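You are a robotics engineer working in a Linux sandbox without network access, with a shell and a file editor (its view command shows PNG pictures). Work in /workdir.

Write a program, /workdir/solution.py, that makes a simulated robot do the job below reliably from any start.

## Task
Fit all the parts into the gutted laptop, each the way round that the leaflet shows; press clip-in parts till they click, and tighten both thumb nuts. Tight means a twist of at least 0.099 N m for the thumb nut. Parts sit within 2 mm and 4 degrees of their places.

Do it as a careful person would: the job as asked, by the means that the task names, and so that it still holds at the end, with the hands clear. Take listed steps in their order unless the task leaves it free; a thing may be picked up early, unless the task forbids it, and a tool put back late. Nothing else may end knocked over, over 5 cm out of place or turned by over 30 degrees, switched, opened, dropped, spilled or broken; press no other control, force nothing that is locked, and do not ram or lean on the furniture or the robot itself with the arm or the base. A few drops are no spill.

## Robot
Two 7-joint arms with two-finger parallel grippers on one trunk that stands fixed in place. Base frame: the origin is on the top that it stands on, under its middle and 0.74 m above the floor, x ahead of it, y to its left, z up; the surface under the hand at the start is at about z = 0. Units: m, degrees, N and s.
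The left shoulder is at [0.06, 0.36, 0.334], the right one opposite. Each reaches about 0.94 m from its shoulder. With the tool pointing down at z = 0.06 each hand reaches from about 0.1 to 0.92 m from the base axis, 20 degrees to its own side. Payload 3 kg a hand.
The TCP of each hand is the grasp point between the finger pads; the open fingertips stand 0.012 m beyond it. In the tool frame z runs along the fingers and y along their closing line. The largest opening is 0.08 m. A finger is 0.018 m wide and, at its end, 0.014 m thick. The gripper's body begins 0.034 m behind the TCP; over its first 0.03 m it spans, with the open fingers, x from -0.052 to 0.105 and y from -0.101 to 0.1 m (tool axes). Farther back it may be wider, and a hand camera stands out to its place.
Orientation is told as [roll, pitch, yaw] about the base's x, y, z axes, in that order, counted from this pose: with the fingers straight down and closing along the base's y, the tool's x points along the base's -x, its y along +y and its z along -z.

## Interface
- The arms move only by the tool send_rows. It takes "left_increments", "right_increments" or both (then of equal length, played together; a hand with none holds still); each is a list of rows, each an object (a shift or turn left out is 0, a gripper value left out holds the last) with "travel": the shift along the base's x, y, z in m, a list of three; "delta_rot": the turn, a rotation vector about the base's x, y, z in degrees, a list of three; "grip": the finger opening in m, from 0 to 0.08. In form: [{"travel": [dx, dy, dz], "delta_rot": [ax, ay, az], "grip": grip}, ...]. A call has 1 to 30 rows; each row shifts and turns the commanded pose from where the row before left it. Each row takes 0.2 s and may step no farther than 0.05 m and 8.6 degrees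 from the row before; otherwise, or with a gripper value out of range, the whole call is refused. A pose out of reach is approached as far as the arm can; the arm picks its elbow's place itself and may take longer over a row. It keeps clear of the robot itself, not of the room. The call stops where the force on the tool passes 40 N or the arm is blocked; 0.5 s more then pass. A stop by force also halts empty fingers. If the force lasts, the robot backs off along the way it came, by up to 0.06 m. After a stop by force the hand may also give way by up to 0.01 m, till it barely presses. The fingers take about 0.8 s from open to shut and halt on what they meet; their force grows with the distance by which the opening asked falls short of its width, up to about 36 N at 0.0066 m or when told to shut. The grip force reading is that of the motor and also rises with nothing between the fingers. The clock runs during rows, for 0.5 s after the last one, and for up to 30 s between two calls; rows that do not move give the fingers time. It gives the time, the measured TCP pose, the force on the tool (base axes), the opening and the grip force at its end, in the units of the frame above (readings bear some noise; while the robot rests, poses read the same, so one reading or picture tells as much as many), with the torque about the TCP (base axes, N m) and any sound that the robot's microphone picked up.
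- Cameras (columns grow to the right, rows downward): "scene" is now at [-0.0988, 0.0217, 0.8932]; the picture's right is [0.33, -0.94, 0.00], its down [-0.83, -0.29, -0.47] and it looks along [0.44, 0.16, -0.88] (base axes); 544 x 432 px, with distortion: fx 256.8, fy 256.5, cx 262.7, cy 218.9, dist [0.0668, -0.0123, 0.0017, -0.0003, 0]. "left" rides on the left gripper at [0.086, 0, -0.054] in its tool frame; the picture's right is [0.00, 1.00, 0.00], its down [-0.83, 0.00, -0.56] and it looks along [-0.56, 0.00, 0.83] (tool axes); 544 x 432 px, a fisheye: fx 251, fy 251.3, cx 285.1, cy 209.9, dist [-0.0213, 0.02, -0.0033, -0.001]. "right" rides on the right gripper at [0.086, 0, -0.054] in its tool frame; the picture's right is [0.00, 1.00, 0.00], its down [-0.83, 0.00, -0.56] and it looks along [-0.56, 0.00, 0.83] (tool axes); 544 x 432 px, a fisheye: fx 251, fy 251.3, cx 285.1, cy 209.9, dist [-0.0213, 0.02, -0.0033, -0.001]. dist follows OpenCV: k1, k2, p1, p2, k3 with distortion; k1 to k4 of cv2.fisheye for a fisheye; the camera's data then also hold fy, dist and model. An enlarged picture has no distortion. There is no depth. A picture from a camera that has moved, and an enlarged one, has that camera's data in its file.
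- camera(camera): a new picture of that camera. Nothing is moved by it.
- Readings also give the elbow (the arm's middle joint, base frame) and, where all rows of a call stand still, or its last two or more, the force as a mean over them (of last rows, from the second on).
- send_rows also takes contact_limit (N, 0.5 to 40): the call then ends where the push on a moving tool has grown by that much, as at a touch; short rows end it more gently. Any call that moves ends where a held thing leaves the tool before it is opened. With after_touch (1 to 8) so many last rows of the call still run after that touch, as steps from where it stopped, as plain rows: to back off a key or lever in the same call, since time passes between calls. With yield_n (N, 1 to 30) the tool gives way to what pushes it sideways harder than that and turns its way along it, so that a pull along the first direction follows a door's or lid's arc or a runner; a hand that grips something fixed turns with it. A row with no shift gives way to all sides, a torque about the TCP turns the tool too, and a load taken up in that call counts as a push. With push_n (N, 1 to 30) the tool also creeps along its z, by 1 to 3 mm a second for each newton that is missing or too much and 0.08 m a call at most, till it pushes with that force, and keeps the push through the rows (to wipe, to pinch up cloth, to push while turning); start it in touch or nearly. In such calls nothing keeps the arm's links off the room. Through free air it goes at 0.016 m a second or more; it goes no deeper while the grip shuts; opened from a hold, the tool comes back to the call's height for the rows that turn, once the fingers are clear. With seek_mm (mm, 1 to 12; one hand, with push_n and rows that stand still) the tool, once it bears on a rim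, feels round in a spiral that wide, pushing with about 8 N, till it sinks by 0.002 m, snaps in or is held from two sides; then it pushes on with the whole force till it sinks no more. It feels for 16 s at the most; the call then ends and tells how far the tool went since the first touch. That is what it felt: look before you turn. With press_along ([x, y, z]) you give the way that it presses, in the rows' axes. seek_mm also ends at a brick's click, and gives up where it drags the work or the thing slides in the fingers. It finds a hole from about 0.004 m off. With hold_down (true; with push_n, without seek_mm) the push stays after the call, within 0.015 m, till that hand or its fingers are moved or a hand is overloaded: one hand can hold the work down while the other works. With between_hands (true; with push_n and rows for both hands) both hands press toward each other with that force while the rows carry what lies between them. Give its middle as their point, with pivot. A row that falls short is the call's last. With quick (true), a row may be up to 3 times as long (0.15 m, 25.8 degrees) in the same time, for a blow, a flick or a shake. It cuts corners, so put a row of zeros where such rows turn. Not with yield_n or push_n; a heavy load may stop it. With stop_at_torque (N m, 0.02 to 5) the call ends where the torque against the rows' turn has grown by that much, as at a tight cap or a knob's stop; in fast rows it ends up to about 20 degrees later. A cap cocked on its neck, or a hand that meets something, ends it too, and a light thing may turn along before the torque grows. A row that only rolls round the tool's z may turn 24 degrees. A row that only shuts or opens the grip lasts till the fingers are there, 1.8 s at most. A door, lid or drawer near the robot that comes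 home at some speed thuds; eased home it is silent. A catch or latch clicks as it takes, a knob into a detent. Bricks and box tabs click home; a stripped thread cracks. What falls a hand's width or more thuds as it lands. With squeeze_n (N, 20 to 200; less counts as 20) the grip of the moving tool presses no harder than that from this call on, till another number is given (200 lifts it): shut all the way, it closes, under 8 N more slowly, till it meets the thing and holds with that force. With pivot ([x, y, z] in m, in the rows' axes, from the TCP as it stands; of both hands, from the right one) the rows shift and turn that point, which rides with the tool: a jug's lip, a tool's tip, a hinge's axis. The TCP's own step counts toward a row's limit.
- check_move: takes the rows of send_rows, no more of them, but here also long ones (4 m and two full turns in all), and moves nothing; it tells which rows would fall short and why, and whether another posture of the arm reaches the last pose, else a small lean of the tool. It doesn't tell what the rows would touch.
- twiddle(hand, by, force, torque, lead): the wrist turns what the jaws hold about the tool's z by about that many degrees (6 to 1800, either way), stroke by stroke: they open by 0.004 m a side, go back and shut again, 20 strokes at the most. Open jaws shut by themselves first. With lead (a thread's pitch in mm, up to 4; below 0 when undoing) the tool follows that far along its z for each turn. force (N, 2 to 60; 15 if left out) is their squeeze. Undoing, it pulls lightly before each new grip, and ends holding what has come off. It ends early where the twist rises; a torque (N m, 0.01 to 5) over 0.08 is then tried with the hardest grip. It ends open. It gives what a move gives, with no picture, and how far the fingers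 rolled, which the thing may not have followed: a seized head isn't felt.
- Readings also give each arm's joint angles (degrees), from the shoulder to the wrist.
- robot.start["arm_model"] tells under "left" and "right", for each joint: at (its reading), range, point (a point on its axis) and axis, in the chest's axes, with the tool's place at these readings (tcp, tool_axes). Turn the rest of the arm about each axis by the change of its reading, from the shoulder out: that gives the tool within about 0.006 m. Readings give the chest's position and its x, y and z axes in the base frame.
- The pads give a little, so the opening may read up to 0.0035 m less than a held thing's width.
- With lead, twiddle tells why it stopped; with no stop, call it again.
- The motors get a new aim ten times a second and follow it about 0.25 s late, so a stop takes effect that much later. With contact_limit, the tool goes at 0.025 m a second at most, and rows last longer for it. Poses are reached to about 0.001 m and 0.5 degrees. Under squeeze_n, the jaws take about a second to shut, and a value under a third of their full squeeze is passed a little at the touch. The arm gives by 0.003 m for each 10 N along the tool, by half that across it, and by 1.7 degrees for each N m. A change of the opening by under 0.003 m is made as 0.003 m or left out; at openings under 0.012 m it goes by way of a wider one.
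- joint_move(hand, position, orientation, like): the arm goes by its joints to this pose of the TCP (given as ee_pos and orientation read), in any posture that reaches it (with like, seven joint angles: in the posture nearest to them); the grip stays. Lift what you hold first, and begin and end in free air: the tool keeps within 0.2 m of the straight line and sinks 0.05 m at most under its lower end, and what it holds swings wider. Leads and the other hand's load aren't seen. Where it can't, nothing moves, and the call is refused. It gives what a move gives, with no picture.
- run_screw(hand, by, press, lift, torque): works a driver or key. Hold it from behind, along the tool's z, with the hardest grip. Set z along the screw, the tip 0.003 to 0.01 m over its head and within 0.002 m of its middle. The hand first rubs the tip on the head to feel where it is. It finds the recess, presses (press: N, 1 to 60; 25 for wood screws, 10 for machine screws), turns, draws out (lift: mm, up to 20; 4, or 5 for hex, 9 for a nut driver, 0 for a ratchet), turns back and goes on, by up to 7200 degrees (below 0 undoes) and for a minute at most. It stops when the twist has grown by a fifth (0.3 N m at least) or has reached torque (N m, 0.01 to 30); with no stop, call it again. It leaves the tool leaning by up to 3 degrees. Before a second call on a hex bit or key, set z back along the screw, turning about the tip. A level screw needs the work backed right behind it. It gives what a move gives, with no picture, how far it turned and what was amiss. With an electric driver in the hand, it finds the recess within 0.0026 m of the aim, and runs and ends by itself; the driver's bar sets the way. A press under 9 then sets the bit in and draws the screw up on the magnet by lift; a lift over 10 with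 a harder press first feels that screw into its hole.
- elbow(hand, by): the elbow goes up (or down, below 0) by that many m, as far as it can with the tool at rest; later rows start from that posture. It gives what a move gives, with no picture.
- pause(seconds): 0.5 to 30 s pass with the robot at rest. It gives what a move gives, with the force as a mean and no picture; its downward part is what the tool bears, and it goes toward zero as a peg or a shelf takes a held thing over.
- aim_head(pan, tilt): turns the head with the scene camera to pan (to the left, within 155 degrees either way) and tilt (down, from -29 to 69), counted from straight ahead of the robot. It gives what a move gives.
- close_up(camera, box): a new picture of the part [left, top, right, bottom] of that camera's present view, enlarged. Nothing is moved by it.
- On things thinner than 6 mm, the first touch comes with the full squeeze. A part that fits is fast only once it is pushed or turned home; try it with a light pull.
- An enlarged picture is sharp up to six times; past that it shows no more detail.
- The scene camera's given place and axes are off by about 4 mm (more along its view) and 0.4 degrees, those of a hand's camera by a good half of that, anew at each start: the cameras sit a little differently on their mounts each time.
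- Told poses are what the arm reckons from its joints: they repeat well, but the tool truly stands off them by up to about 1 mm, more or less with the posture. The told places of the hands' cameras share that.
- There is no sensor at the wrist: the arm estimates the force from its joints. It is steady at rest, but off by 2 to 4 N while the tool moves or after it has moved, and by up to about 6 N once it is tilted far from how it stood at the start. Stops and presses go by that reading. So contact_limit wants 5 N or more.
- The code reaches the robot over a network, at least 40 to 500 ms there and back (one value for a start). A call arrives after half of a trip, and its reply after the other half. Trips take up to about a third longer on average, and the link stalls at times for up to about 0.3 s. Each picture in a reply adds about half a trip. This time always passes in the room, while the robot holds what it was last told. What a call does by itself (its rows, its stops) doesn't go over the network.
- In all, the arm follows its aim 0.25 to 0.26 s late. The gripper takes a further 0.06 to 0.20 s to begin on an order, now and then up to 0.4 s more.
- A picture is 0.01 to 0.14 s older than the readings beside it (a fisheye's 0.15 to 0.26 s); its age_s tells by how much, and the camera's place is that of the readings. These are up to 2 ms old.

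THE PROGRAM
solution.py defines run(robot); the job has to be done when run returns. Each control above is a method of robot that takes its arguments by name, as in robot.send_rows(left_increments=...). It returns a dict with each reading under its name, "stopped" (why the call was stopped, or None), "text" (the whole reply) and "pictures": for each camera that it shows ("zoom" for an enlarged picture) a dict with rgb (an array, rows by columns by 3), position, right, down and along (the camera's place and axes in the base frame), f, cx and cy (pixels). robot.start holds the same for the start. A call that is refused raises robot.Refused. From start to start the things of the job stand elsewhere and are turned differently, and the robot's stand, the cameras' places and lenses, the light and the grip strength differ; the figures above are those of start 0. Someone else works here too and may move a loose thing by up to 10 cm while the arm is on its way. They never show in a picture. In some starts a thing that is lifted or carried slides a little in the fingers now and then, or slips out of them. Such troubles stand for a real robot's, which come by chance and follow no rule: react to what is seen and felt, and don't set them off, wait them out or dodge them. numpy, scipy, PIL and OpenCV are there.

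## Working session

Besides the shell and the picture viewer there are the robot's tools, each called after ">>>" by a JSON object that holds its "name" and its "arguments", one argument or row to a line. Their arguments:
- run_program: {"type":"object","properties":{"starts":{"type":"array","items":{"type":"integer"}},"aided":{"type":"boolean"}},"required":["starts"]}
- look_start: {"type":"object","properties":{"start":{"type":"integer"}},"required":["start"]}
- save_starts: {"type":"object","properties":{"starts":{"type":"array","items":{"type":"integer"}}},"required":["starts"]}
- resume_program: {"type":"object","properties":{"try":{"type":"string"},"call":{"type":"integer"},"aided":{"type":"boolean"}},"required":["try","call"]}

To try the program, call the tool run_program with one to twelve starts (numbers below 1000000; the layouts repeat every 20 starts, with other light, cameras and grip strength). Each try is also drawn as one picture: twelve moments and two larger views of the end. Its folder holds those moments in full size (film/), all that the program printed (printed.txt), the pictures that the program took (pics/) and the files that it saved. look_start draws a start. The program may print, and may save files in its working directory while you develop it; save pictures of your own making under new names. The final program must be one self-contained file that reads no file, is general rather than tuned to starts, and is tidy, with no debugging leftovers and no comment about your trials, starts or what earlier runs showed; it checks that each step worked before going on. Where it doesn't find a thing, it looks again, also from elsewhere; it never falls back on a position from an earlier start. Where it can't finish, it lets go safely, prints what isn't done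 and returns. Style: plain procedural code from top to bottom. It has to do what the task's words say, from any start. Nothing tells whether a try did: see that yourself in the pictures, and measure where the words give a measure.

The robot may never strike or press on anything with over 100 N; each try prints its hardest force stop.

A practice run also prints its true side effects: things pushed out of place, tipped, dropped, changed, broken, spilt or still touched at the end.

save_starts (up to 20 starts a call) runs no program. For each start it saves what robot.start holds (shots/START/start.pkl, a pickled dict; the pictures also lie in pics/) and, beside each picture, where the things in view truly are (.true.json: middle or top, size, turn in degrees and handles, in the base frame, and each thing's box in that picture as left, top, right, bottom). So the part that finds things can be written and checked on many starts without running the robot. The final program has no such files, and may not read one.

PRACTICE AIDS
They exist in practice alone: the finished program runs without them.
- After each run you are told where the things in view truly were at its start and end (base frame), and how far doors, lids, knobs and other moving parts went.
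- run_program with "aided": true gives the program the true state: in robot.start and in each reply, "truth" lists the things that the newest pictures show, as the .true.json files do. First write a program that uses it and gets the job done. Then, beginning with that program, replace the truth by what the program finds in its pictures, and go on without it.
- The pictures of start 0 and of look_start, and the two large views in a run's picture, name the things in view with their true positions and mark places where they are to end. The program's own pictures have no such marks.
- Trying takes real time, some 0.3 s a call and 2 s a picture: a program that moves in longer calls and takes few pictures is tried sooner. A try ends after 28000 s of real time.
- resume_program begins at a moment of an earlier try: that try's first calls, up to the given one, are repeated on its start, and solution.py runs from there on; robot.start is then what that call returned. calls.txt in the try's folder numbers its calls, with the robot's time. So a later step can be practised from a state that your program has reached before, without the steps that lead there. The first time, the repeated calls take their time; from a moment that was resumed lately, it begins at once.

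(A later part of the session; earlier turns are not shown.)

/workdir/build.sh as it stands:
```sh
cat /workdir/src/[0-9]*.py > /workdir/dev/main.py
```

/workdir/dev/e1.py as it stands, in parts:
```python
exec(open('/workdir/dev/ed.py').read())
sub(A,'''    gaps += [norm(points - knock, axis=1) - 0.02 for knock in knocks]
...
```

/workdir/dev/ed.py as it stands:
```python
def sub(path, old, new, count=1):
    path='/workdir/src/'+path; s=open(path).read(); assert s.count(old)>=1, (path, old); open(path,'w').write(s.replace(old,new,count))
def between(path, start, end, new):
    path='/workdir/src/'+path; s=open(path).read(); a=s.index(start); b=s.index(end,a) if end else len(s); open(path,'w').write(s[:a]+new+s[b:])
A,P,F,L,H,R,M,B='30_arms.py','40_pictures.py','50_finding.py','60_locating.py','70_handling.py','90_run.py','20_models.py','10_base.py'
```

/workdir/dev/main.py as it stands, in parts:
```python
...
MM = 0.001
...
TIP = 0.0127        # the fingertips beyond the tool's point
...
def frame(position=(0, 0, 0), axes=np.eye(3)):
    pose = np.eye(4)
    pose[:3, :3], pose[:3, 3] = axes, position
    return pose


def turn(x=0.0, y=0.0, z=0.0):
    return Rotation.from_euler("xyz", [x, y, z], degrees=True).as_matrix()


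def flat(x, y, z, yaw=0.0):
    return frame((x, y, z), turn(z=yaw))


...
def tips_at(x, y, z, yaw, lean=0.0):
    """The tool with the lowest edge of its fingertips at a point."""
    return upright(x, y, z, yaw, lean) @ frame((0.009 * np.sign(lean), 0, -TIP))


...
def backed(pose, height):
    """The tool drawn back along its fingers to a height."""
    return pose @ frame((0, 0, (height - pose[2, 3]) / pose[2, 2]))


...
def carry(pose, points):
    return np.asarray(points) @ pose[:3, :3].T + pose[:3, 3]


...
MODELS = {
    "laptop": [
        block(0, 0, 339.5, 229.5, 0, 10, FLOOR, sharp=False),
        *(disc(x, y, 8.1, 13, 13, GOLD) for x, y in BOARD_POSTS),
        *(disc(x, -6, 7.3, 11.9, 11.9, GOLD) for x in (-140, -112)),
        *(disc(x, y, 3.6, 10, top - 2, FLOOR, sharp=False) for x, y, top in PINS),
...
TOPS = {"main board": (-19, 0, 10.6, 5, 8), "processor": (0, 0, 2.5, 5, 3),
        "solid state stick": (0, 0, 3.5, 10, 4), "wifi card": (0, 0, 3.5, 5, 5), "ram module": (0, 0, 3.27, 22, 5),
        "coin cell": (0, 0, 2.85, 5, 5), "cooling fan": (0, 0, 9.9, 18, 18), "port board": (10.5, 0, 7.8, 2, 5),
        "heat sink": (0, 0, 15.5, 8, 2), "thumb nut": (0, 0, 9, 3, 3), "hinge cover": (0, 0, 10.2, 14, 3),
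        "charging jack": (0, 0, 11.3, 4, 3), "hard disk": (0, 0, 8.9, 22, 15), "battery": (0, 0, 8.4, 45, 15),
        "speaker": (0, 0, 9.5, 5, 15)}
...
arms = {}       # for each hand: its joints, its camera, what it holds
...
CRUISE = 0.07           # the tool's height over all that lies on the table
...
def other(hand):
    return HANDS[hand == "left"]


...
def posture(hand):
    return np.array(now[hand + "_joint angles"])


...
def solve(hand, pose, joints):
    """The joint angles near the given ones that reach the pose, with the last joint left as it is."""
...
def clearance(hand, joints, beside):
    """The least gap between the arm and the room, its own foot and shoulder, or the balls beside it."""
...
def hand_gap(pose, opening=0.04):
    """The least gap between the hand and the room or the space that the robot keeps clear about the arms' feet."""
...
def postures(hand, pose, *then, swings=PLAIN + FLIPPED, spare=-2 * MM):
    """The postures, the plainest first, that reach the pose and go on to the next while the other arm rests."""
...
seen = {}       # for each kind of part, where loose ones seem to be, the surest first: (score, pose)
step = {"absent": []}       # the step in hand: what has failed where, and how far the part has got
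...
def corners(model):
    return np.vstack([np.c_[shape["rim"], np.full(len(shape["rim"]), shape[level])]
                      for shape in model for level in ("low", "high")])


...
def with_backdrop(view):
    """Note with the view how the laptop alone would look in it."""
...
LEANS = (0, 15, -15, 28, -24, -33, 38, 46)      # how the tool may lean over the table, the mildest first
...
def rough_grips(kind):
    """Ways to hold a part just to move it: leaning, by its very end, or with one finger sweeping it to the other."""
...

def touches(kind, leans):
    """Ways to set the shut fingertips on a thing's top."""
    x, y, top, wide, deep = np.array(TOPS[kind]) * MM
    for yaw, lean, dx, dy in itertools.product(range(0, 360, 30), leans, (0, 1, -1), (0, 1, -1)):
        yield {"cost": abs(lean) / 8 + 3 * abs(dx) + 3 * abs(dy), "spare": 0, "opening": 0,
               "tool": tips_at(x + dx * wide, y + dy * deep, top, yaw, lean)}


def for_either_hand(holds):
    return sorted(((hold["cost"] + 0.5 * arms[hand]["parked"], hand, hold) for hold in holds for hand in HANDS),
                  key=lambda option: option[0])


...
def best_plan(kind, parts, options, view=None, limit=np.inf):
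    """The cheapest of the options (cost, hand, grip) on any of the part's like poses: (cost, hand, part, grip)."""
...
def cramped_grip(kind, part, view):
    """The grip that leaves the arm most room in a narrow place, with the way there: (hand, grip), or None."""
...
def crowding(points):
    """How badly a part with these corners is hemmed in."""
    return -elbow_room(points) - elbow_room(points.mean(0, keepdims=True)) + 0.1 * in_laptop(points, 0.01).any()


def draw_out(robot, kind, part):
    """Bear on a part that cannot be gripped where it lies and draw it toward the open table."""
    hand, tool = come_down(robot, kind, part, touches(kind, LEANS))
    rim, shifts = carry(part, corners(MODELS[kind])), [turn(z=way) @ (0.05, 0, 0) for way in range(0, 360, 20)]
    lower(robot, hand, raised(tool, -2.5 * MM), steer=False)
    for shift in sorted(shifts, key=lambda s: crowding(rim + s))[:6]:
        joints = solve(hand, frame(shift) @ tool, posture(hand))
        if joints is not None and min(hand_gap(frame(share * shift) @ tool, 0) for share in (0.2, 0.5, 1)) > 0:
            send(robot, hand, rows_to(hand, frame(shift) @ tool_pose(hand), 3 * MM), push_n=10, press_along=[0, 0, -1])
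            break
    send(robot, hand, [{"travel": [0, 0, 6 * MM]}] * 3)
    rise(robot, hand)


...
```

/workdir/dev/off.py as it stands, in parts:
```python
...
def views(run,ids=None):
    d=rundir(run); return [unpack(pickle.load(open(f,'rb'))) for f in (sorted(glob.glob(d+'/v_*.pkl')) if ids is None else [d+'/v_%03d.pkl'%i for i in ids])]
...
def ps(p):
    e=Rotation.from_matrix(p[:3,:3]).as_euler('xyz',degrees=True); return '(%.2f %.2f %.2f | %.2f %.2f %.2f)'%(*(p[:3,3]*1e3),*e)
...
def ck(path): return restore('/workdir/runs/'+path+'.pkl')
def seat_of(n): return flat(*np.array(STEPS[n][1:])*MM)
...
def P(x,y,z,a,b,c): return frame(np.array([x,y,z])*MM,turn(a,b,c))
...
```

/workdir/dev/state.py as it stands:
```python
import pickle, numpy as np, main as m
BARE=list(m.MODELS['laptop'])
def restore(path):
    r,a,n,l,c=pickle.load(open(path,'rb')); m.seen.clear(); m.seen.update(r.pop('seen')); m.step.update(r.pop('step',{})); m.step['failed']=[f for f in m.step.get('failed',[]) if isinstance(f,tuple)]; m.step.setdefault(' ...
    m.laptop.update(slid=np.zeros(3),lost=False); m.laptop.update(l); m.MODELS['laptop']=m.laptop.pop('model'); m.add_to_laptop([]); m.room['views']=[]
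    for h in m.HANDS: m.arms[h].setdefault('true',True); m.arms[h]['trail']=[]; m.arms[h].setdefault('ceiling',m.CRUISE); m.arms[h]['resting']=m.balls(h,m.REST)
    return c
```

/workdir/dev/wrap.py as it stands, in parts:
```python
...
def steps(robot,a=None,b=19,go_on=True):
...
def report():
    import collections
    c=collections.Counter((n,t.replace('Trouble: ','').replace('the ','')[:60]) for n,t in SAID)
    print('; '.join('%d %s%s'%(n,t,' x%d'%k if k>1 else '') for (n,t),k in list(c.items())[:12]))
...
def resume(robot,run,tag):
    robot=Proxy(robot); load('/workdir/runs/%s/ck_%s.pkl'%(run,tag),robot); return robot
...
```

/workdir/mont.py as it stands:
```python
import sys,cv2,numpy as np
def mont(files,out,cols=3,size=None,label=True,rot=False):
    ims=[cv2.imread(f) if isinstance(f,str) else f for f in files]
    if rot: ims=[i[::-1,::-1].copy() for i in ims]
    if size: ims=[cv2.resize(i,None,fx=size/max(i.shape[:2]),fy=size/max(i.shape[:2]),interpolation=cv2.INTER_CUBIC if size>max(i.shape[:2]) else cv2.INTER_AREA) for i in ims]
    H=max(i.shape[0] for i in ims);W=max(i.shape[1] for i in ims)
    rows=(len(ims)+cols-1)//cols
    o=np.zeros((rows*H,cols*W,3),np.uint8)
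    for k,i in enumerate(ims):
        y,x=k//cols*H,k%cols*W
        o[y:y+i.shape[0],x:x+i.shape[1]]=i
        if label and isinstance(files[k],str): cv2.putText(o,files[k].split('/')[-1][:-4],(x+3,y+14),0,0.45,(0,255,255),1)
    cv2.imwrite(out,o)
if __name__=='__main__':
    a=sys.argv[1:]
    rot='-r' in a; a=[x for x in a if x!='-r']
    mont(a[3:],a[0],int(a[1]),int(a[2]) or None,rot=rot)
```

View /workdir/runs/082_start164/film.png

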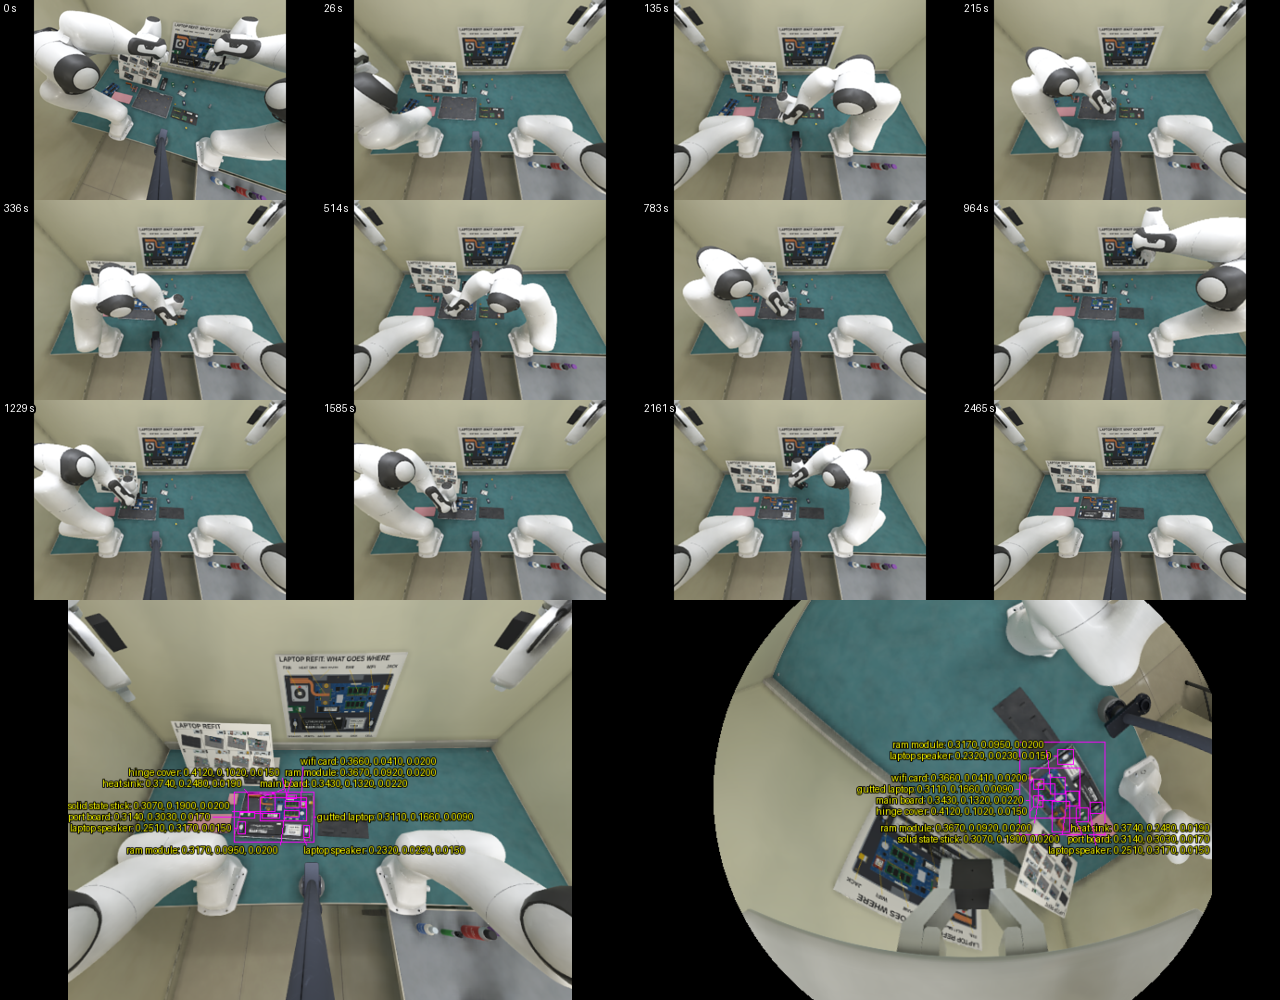

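```bash
cd /workdir; cat > dev/t_corner.py <<'E'
import sys; sys.path.insert(0,'/workdir/dev')
from off import *
import collections
ck('082_start164/ck_done6')
step.update(seat=seat_of(7),failed=[],absent=[],wary=1)
v=views('082_start164',[127])[0]; v['maps']={}; v=with_backdrop(v)
part=P(652.6,639.3,0,0,0,-164.6); kind='cooling fan'
for name,holds in (('touch',list(touches(kind,LEANS))),('rough',list(rough_grips(kind)))):
    ok=[(hand_gap(part@h['tool'],h['opening']),h) for h in holds]; ok=[o for o in ok if o[0]>0]
    print(name,len(holds),len(ok))
    res=[]
    for g,h in ok:
        t=part@h['tool']
        js=list(postures('left',backed(t,CRUISE),t,spare=-0.1))
        c=max([min(clearance('left',j,arms['right']['resting']),clearance('left',solve('left',t,j),arms['right']['resting'])) for j in js if solve('left',t,j) is not None],default=-1)
        res.append((c,g,ps(t)))
    for r in sorted(res)[::-1][:5]: print('  %.3f %.3f %s'%r)
t=time.time(); r=cramped_grip(kind,part,v); print(time.time()-t, r and (r[0],ps(part@r[1]['tool']),[j.round() for j in r[1]['way']]))
E
python dev/t_corner.py
```

```text
touch 864 0
rough 288 0
0.11437678337097168 None
```

```bash
cd /workdir; cat > /tmp/e.py <<'E'
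exec(open('/workdir/dev/ed.py').read())
sub(H,'''def touches(kind, leans):
    """Ways to set the shut fingertips on a thing's top."""
    x, y, top, wide, deep = np.array(TOPS[kind]) * MM
    for yaw, lean, dx, dy in itertools.product(range(0, 360, 30), leans, (0, 1, -1), (0, 1, -1)):
        yield {"cost": abs(lean) / 8 + 3 * abs(dx) + 3 * abs(dy), "spare": 0, "opening": 0,
               "tool": tips_at(x + dx * wide, y + dy * deep, top, yaw, lean)}
''','''def touches(kind, leans, cants=(0,)):
    """Ways to set the shut fingertips on a thing's top, perhaps canted onto the back of one finger."""
    x, y, top, wide, deep = np.array(TOPS[kind]) * MM
    for yaw, lean, cant, dx, dy in itertools.product(range(0, 360, 30), leans, cants, (0, 1, -1), (0, 1, -1)):
        canted = frame((0, 0, TIP), turn(x=cant)) @ frame((0, -0.013 * np.sign(cant), -TIP))
        yield {"cost": abs(lean) / 8 + abs(cant) / 2 + 3 * abs(dx) + 3 * abs(dy), "spare": 0, "opening": 0,
               "tool": tips_at(x + dx * wide, y + dy * deep, top, yaw, lean) @ canted}
''')
sub(H,'touches(kind, LEANS))','touches(kind, LEANS, (0, 25, -25)))')
E
python /tmp/e.py; sh build.sh; cat > dev/t_corner.py <<'E'
import sys; sys.path.insert(0,'/workdir/dev')
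from off import *
ck('082_start164/ck_done6')
step.update(seat=seat_of(7),failed=[],absent=[],wary=1)
kind='cooling fan'
for h in list(touches(kind,(0,),(25,-25)))[:18:9]: print(carry(h['tool'],[(0,.013,TIP),(0,-.013,TIP)]).round(4))
for x,y in ((652.6,639.3),(670,650),(660,700),(680,740),(620,630),(670,620),(600,740)):
    part=P(x,y,0,0,0,-164.6); t=time.time()
    r=best_plan(kind,[part],for_either_hand(touches(kind,LEANS,(0,25,-25))))
    print(x,y,'%.1fs'%(time.time()-t),r[1] and (round(r[0],1),ps(part@r[3]['tool']),round(hand_gap(part@r[3]['tool'],0),3)))
    if r[1]:
        tool=part@r[3]['tool']; rim=carry(part,corners(MODELS[kind])); j=next(postures('left',tool))
        for shift in sorted([turn(z=w)@(.05,0,0) for w in range(0,360,20)],key=lambda s:crowding(rim+s))[:6]:
            k=solve('left',frame(shift)@tool,j)
            print('    ',shift[:2].round(3),round(min(hand_gap(frame(s*shift)@tool,0) for s in (.2,.5,1)),3),k is not None and round(clearance('left',k,arms['right']['resting']),3),end='')
        print()
E
python dev/t_corner.py
```

```text
[[ 0.      0.      0.0099]
 [-0.     -0.0236  0.0209]]
[[-0.      0.0236  0.0209]
 [ 0.      0.      0.0099]]
652.6 639.3 2.0s (np.float64(19.5), '(636.67 650.26 26.90 | 155.00 0.00 75.40)', np.float64(0.008))
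     [-0.025  0.043] -0.03 -0.03     [-0.009  0.049] -0.036 -0.036     [-0.038  0.032] -0.018 -0.018     [0.009 0.049] -0.036 -0.036     [-0.047  0.017] -0.003 -0.003     [0.025 0.043] -0.03 -0.03
670 650 1.8s (np.float64(22.8), '(659.18 645.66 29.09 | 155.00 24.00 105.40)', np.float64(0.004))
     [-0.038  0.032] -0.015 -0.028     [-0.025  0.043] -0.026 -0.04     [-0.047  0.017] 0.0 -0.013     [-0.009  0.049] -0.032 -0.045     [-0.05  0.  ] 0.002 -0.003     [0.009 0.049] -0.032 -0.045
660 700 1.2s (np.float64(14.3), '(639.26 713.99 25.34 | 180.00 -28.00 45.40)', np.float64(0.004))
     [-0.047 -0.017] 0.002 0.002     [-0.05  0.  ] 0.004 0.004     [-0.038 -0.032] -0.013 -0.013     [-0.025 -0.043] -0.023 -0.023     [-0.047  0.017] -0.013 -0.013     [-0.009 -0.049] -0.028 -0.028
680 740 1.2s None
620 630 0.6s (np.float64(6.1), '(616.66 642.14 24.50 | 180.00 15.00 105.40)', np.float64(0.007))
     [0.009 0.049] -0.033 -0.037     [-0.009  0.049] -0.033 -0.037     [0.025 0.043] -0.028 -0.031     [-0.025  0.043] -0.028 -0.031     [-0.038  0.032] -0.016 -0.02     [0.038 0.032] -0.028 -0.028
670 620 1.2s None
600 740 0.7s (np.float64(7.5), '(600.77 742.96 25.16 | 180.00 24.00 -104.60)', np.float64(0.004))
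     [-0.009 -0.049] -0.029 -0.029     [ 0.009 -0.049] -0.028 -0.028     [-0.025 -0.043] -0.024 -0.024     [ 0.025 -0.043] -0.025 -0.025     [-0.038 -0.032] -0.013 -0.013     [ 0.038 -0.032] -0.029 -0.03
```

```bash
cd /workdir; cat > /tmp/e.py <<'E'
exec(open('/workdir/dev/ed.py').read())
sub(H,'''    for shift in sorted(shifts, key=lambda s: crowding(rim + s))[:6]:
        joints = solve(hand, frame(shift) @ tool, posture(hand))
        if joints is not None and min(hand_gap(frame(share * shift) @ tool, 0) for share in (0.2, 0.5, 1)) > 0:
''','''    for shift in sorted(shifts, key=lambda s: crowding(rim + s) + abs(part[0, 3] + s[0] - 0.38) / 3)[:9]:
        joints = solve(hand, frame(shift) @ tool, posture(hand))
        if joints is not None and clearance(hand, joints, arms[other(hand)]["resting"]) > -4 * MM \\
                and min(hand_gap(frame(share * shift) @ tool, 0) for share in (0.2, 0.5, 1)) > 0:
''')
E
python /tmp/e.py; sh build.sh; grep -c "<draw_out" runs/0[678]*/log.txt | grep -v ":0" | tr '\n' ' '; grep -n "^ *67[0-9] .*\(send\|join\)" runs/082_start164/log.txt | cut -c1-140; grep "CHECKPOINT done6" runs/082_start164/log.txt
cat > solution.py <<'E'
import sys; sys.path.insert(0,'/workdir/dev')
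from wrap import *
def run(robot):
    robot=resume(robot,'082_start164','done6')
    m.seen['cooling fan']=[(1,m.flat(.652,.639,0,-164))]
    steps(robot,7,8)
    report()
E
```

```text
runs/061_start9/log.txt:1 runs/062_start29/log.txt:1 runs/064_start49/log.txt:1 runs/065_start29/log.txt:1 runs/068_start109/log.txt:1 runs/068_start61/log.txt:1 runs/069_start129/log.txt:1 runs/082_start164/log.txt:9 955: 670   643 join l  5.0 t 905.5 (422.4 580.6 169.6) [0.2, 0.1, -90.3] F [-0.1, 1.1, 0.5] gap 0.08 gf 0.1  
956: 671   643 join l  2.0 t 906.7 (365.2 550.5 199.8) [0.2, 0.1, -90.3] F [0.3, -0.1, -0.5] gap 0.08 gf 0.1  
957: 672   644 join l  3.0 t 909.3 (484.2 624.6 199.8) [0.0, 0.0, -14.9] F [-0.5, -1.3, 0.8] gap 0.08 gf 0.0  
958: 673   645 join l  2.0 t 911.8 (590.9 691.1 199.8) [-0.2, 0.0, 60.1] F [-1.8, -0.3, -0.5] gap 0.08 gf 0.0  
960: 675   647 join l  0.0 t 914.6 (538.8 692.7 160.0) [-0.1, 0.0, 130.0] F [-0.1, 0.0, -0.5] gap 0.08 gf 0.0  
972: 677   650 join l  0.0 t 918.0 (560.8 687.1 180.3) [0.1, 0.0, 139.6] F [-0.5, -0.1, 0.2] gap 0.08 gf 0.1  
973: 678   651 join l  1.0 t 919.5 (619.0 662.4 200.3) [0.2, 0.1, 145.2] F [-0.7, -1.1, -0.1] gap 0.08 gf 0.1  
 656   633 CHECKPOINT done6 call 656
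```

>>> {"name": "resume_program", "arguments": {
  "try": "082_start164",
  "call": 676
}}

```text
start 164: the program ran to its end; ended at 1046 s after 97 calls; force stops 0; side effects: none; picture: runs/083_start164/film.png
truly, at the start (base frame, m): gutted laptop middle [0.311, 0.165, 0.009], turned -94.0 degrees; main board middle [0.307, 0.627, 0.014], turned -21.0 degrees; heat sink middle [0.41, 0.435, 0.009], turned -90.0 degrees; cooling fan middle [0.569, 0.655, 0.005], turned 179.0 degrees; port board middle [0.564, 0.02, 0.005], turned 19.0 degrees; laptop speaker middle [0.573, -0.117, 0.005], turned -97.0 degrees; laptop speaker middle [0.385, -0.123, 0.005], turned -72.0 degrees; processor middle [0.234, -0.148, 0.015], turned -94.0 degrees; ram module middle [0.233, -0.074, 0.016], turned -94.0 degrees; ram module middle [0.294, -0.078, 0.016], turned -94.0 degrees; solid state stick middle [0.29, -0.176, 0.016], turned -94.0 degrees; wifi card middle [0.23, -0.208, 0.016], turned -94.0 degrees; coin cell middle [0.282, -0.248, 0.016], turned -94.0 degrees; thumb nut middle [0.348, -0.046, 0.005], turned -68.0 degrees; charging jack middle [0.651, -0.182, 0.006], turned 57.0 degrees; hinge cover middle [0.561, -0.207, 0.005], turned -173.0 degrees
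truly, at the end (base frame, m): gutted laptop middle [0.311, 0.165, 0.009], turned -94.0 degrees; main board middle [0.343, 0.131, 0.022], turned -94.0 degrees; heat sink middle [0.41, 0.435, 0.009], turned -90.0 degrees; cooling fan middle [0.373, 0.284, 0.015], turned -94.0 degrees; port board middle [0.564, 0.02, 0.005], turned 19.0 degrees; laptop speaker middle [0.573, -0.117, 0.005], turned -97.0 degrees; laptop speaker middle [0.385, -0.123, 0.005], turned -72.0 degrees; processor middle [0.363, 0.198, 0.019], turned -94.0 degrees; ram module middle [0.317, 0.095, 0.02], turned -94.0 degrees; ram module middle [0.366, 0.091, 0.02], turned -94.0 degrees; solid state stick middle [0.307, 0.189, 0.02], turned -94.0 degrees; wifi card middle [0.365, 0.04, 0.02], turned -94.0 degrees; coin cell middle [0.315, 0.044, 0.02], turned -99.0 degrees; thumb nut middle [0.348, -0.046, 0.005], turned -68.0 degrees; charging jack middle [0.651, -0.182, 0.006], turned 57.0 degrees; hinge cover middle [0.561, -0.207, 0.005], turned -173.0 degrees
```

```bash
cd /workdir && sh build.sh && python dev/unused.py; awk 'length>120' dev/main.py | wc -l; wc -l dev/main.py; ls
```

```text
unused global run
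long [] 2040 lines
0
2039 dev/main.py
build.sh
dev
exp1.py
exp2.py
exp3.py
fl.sh
lg.sh
mont.py
o.png
o1.png
pics
runs
shots
sm.sh
solution.py
src
src_043
src_050
src_055
src_061
src_064
src_066
src_070
src_078
src_082
st.sh
start0
study.sh
whole.py
```

```bash
cd /workdir && cp -r src src_083 2>/dev/null; cat src/90_run.py
```

```text
# ---------------------------------------------------------------- the job

TRIES = 10


def is_small(kind):
    """Whether the part is one that fits through narrow places and is easily upset."""
    return radius(MODELS[kind]) < 0.03


def look_round(robot):
    """Measure the room, once more with the arms out of the way, and find the laptop and the parts."""
    measure_room(robot)
    for hand in HANDS:
        tool = tool_pose(hand)
        glide(robot, hand, frame((-0.02 * (tool[0, 3] > 0.4), 0, max(0, OVER_ALL - tool[2, 3]))) @ tool)
    for hand in HANDS:
        park(robot, hand)
    measure_room(robot)
    take_stock(robot, ["laptop", *GRIPS], 90 * ("laptop" in seen))
    if not seen["laptop"]:
        raise Trouble("the laptop is not in sight")
    laptop["pose"] = laptop["home"] = seen["laptop"][0][1]
    for kind in GRIPS.keys() - {"main board"}:      # what is not in sight may lie under the board
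        seen[kind] += [(0, levelled(pose, 0)) for _, pose in seen["main board"][:1]]
    add_to_laptop([])


def take(robot, kind, seat):
    """Find the part and pick it up in a grip that suits its seat; first move it out of a corner or set it right."""
    for bother in (6, 10, 15, 25, 25, 25):
        name, part, view = locate(robot, kind)
        upset, among = name in UPSET or step["reversed"], in_laptop(part[:3, 3], 0.03)
        options = for_either_hand(rolling_grips(name, part)) if upset else seatings(kind, seat, laptop["pose"])
        rough = for_either_hand(rough_grips(name))
        exact, rough = (narrowed(name, options), narrowed(name, rough)) if among else (options, rough)
        cost, hand, pose, hold = best_plan(name, variants(name, part), exact, view)
        cost, fetcher, _, loose = best_plan(name, [part], rough, view, cost - options[0][0] - bother)
        if cost > 12 and is_small(name) and elbow_room(part[None, :3, 3]) < 0.1:
            fetcher, loose = cramped_grip(name, part, view) or (fetcher, loose)
        place = clear_place(robot, fetcher, name, part, loose, options) if fetcher else None
        if place is not None:
            pick(robot, fetcher, name, part, loose)
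            lay_down(robot, fetcher, place @ loose["tool"])
        elif hand and upset:
            roll_over(robot, hand, name, pose, hold)
        elif hand:
            pick(robot, hand, kind, pose, hold)
            return hand
        elif is_small(name) and kind != "speaker":
            rake_out(robot, name, part, view)
        else:
            draw_out(robot, name, part)
    raise Trouble(f"the {kind} cannot be brought within a good grip")


def bring(robot, kind, seat):
    """Take a part and leave it in its seat; a nut is screwed down at once."""
    options = seatings(kind, seat, laptop["pose"])
    if not options or options[0][0] > 5 and not step["failed"]:
        slide_laptop(robot, seats()[len(laptop["fitted"]):][:4])
    if not seatings(kind, seat, laptop["pose"]):
        raise Trouble(f"no hand reaches the place of the {kind}")
    hand = take(robot, kind, seat)
    step.update(heard=len(sounds), pressed=0, tight=False, over=0)
    if kind == "thumb nut":
        left = set_in(robot, hand, seat, 7 * MM)
        step["reversed"] = left < 1.8 * MM
        if step["reversed"]:
            raise Trouble("the thumb nut slides over the thread and seems to be upside down")
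        step["hand"] = hand
        step["tight"] = screw_down(robot, hand, left)
    else:
        resting, leeway = (1.5, 0) if kind not in CLIP_IN else (2.6, 1.9) if is_small(kind) else (4.5, 0)
        left = set_in(robot, hand, seat, arms[hand]["load"]["early"] + resting * MM, leeway * MM)
        step.update(hand=hand, over=min(left, 2 * MM) * (kind in CLIP_IN))
        let_go(robot, hand, 1.2 * MM if kind in HEMMED_IN else 3 * MM)


def fit_part(robot, kind, seat):
    """Bring a part to its seat unless it lies there already, see that it lies right, and make it fast."""
    if not step["hand"]:
        bring(robot, kind, seat)
    place = inspect(robot, step["hand"], kind, seat, step["over"])
    if place is None and (snapped(step["heard"]) and kind in CLIP_IN or step["tight"]):
        place = seat
    if place is None:
        find_laptop(robot)
        place = inspect(robot, step["hand"], kind, seat, step["over"])
    if place is None or step["pressed"] > 2:
        step.update(hand=None, reversed=kind in BLOCKS and place is not None)
        seen[kind].insert(0, (1, laptop["pose"] @ seat))
        raise Trouble(f"the {kind} does not lie right in its place")
    down = place[2, 3] < seat[2, 3] + 1.5 * MM
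    if kind == "thumb nut":
        step["tight"] = step["tight"] and down or tighten_again(robot, seat, place)
        home = step["tight"]
    else:
        step["pressed"] += 1
        home = kind == "heat sink" and down or press(robot, kind, levelled(place, seat[2, 3]))
    if not home:
        raise Trouble(f"the {kind} does not go home")
    laptop["fitted"].append((kind, levelled(place, seat[2, 3])))
    add_to_laptop(moved(MODELS[kind], laptop["fitted"][-1][1]))


def recover(robot):
    """Put back what is still held, note where a part that slipped out has fallen, and lift the hands."""
    for hand in HANDS:
        load = arms[hand]["load"]
        if holding(hand):
            lay_down(robot, hand, load["home"])
        elif load:
            fallen, arms[hand]["load"] = tool_pose(hand) @ load["pose"], None
            if load["exact"] and apart(fallen, laptop["pose"] @ step["seat"]) < 0.02:
                step["hand"] = hand
            else:
                seen[proper(load["kind"])].insert(0, (1, levelled(fallen, 0)))
            rise(robot, hand)
            grip(robot, hand, 0.04)     # a card may still hang between the fingers by its faces
        rise(robot, hand)
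    if laptop["lost"]:
        find_laptop(robot)


def persist(robot, tries, action, *arguments):
    """Try an action till it works, putting things in order before each try; tell whether it worked."""
    for _ in range(tries):
        try:
            recover(robot)
            action(robot, *arguments)
            return True
        except (Trouble, robot.Refused, ValueError, LookupError, cv2.error) as trouble:
            print(f"Trouble: {trouble}.")
    return False


def seats():
    return [(kind, frame(np.array(foot) * MM)) for kind, *foot in STEPS]


def get_ready(robot):
    now.update(robot.start)
    learn_arms(robot.start)
    return persist(robot, 2, look_round) and sum(persist(robot, 3, calibrate, hand) for hand in HANDS[::-1]) > 0


def do_step(robot, kind, seat):
    step.update(seat=seat, failed=[], absent=[], wary=1, hand=None, reversed=False, rolling=np.zeros(3))
    step.update(heard=len(sounds), pressed=0, tight=False, over=0)
    return persist(robot, TRIES, fit_part, kind, seat)


def press_board(robot):
    """Nothing holds the main board down, so see that no later step has lifted it."""
    if not press(robot, *laptop["fitted"][0]):
        raise Trouble("the main board does not go home")


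def run(robot):
    """Do the leaflet's steps in their order, draw both arms back, and tell what is left undone."""
    if get_ready(robot) and all(do_step(robot, kind, seat) for kind, seat in seats()):
        if not persist(robot, 3, press_board):
            print("Not done: seeing that the main board is still home.")
    for hand in HANDS:
        if not persist(robot, 2, park, hand) and arms[hand]["load"]:
            lower(robot, hand, at_height(tool_pose(hand), TIP))
            let_go(robot, hand, 4 * MM)
    for kind, _ in seats()[len(laptop["fitted"]):]:
        print(f"Not done: the {kind}.")
```

```bash
cd /workdir && cp dev/main.py solution.py && grep -n "open(\|pickle\|import " solution.py
```

```text
6:import heapq
7:import itertools
9:import cv2
10:import numpy as np
11:from numpy.linalg import inv, norm
12:from scipy.optimize import least_squares
13:from scipy.spatial.transform import Rotation
```

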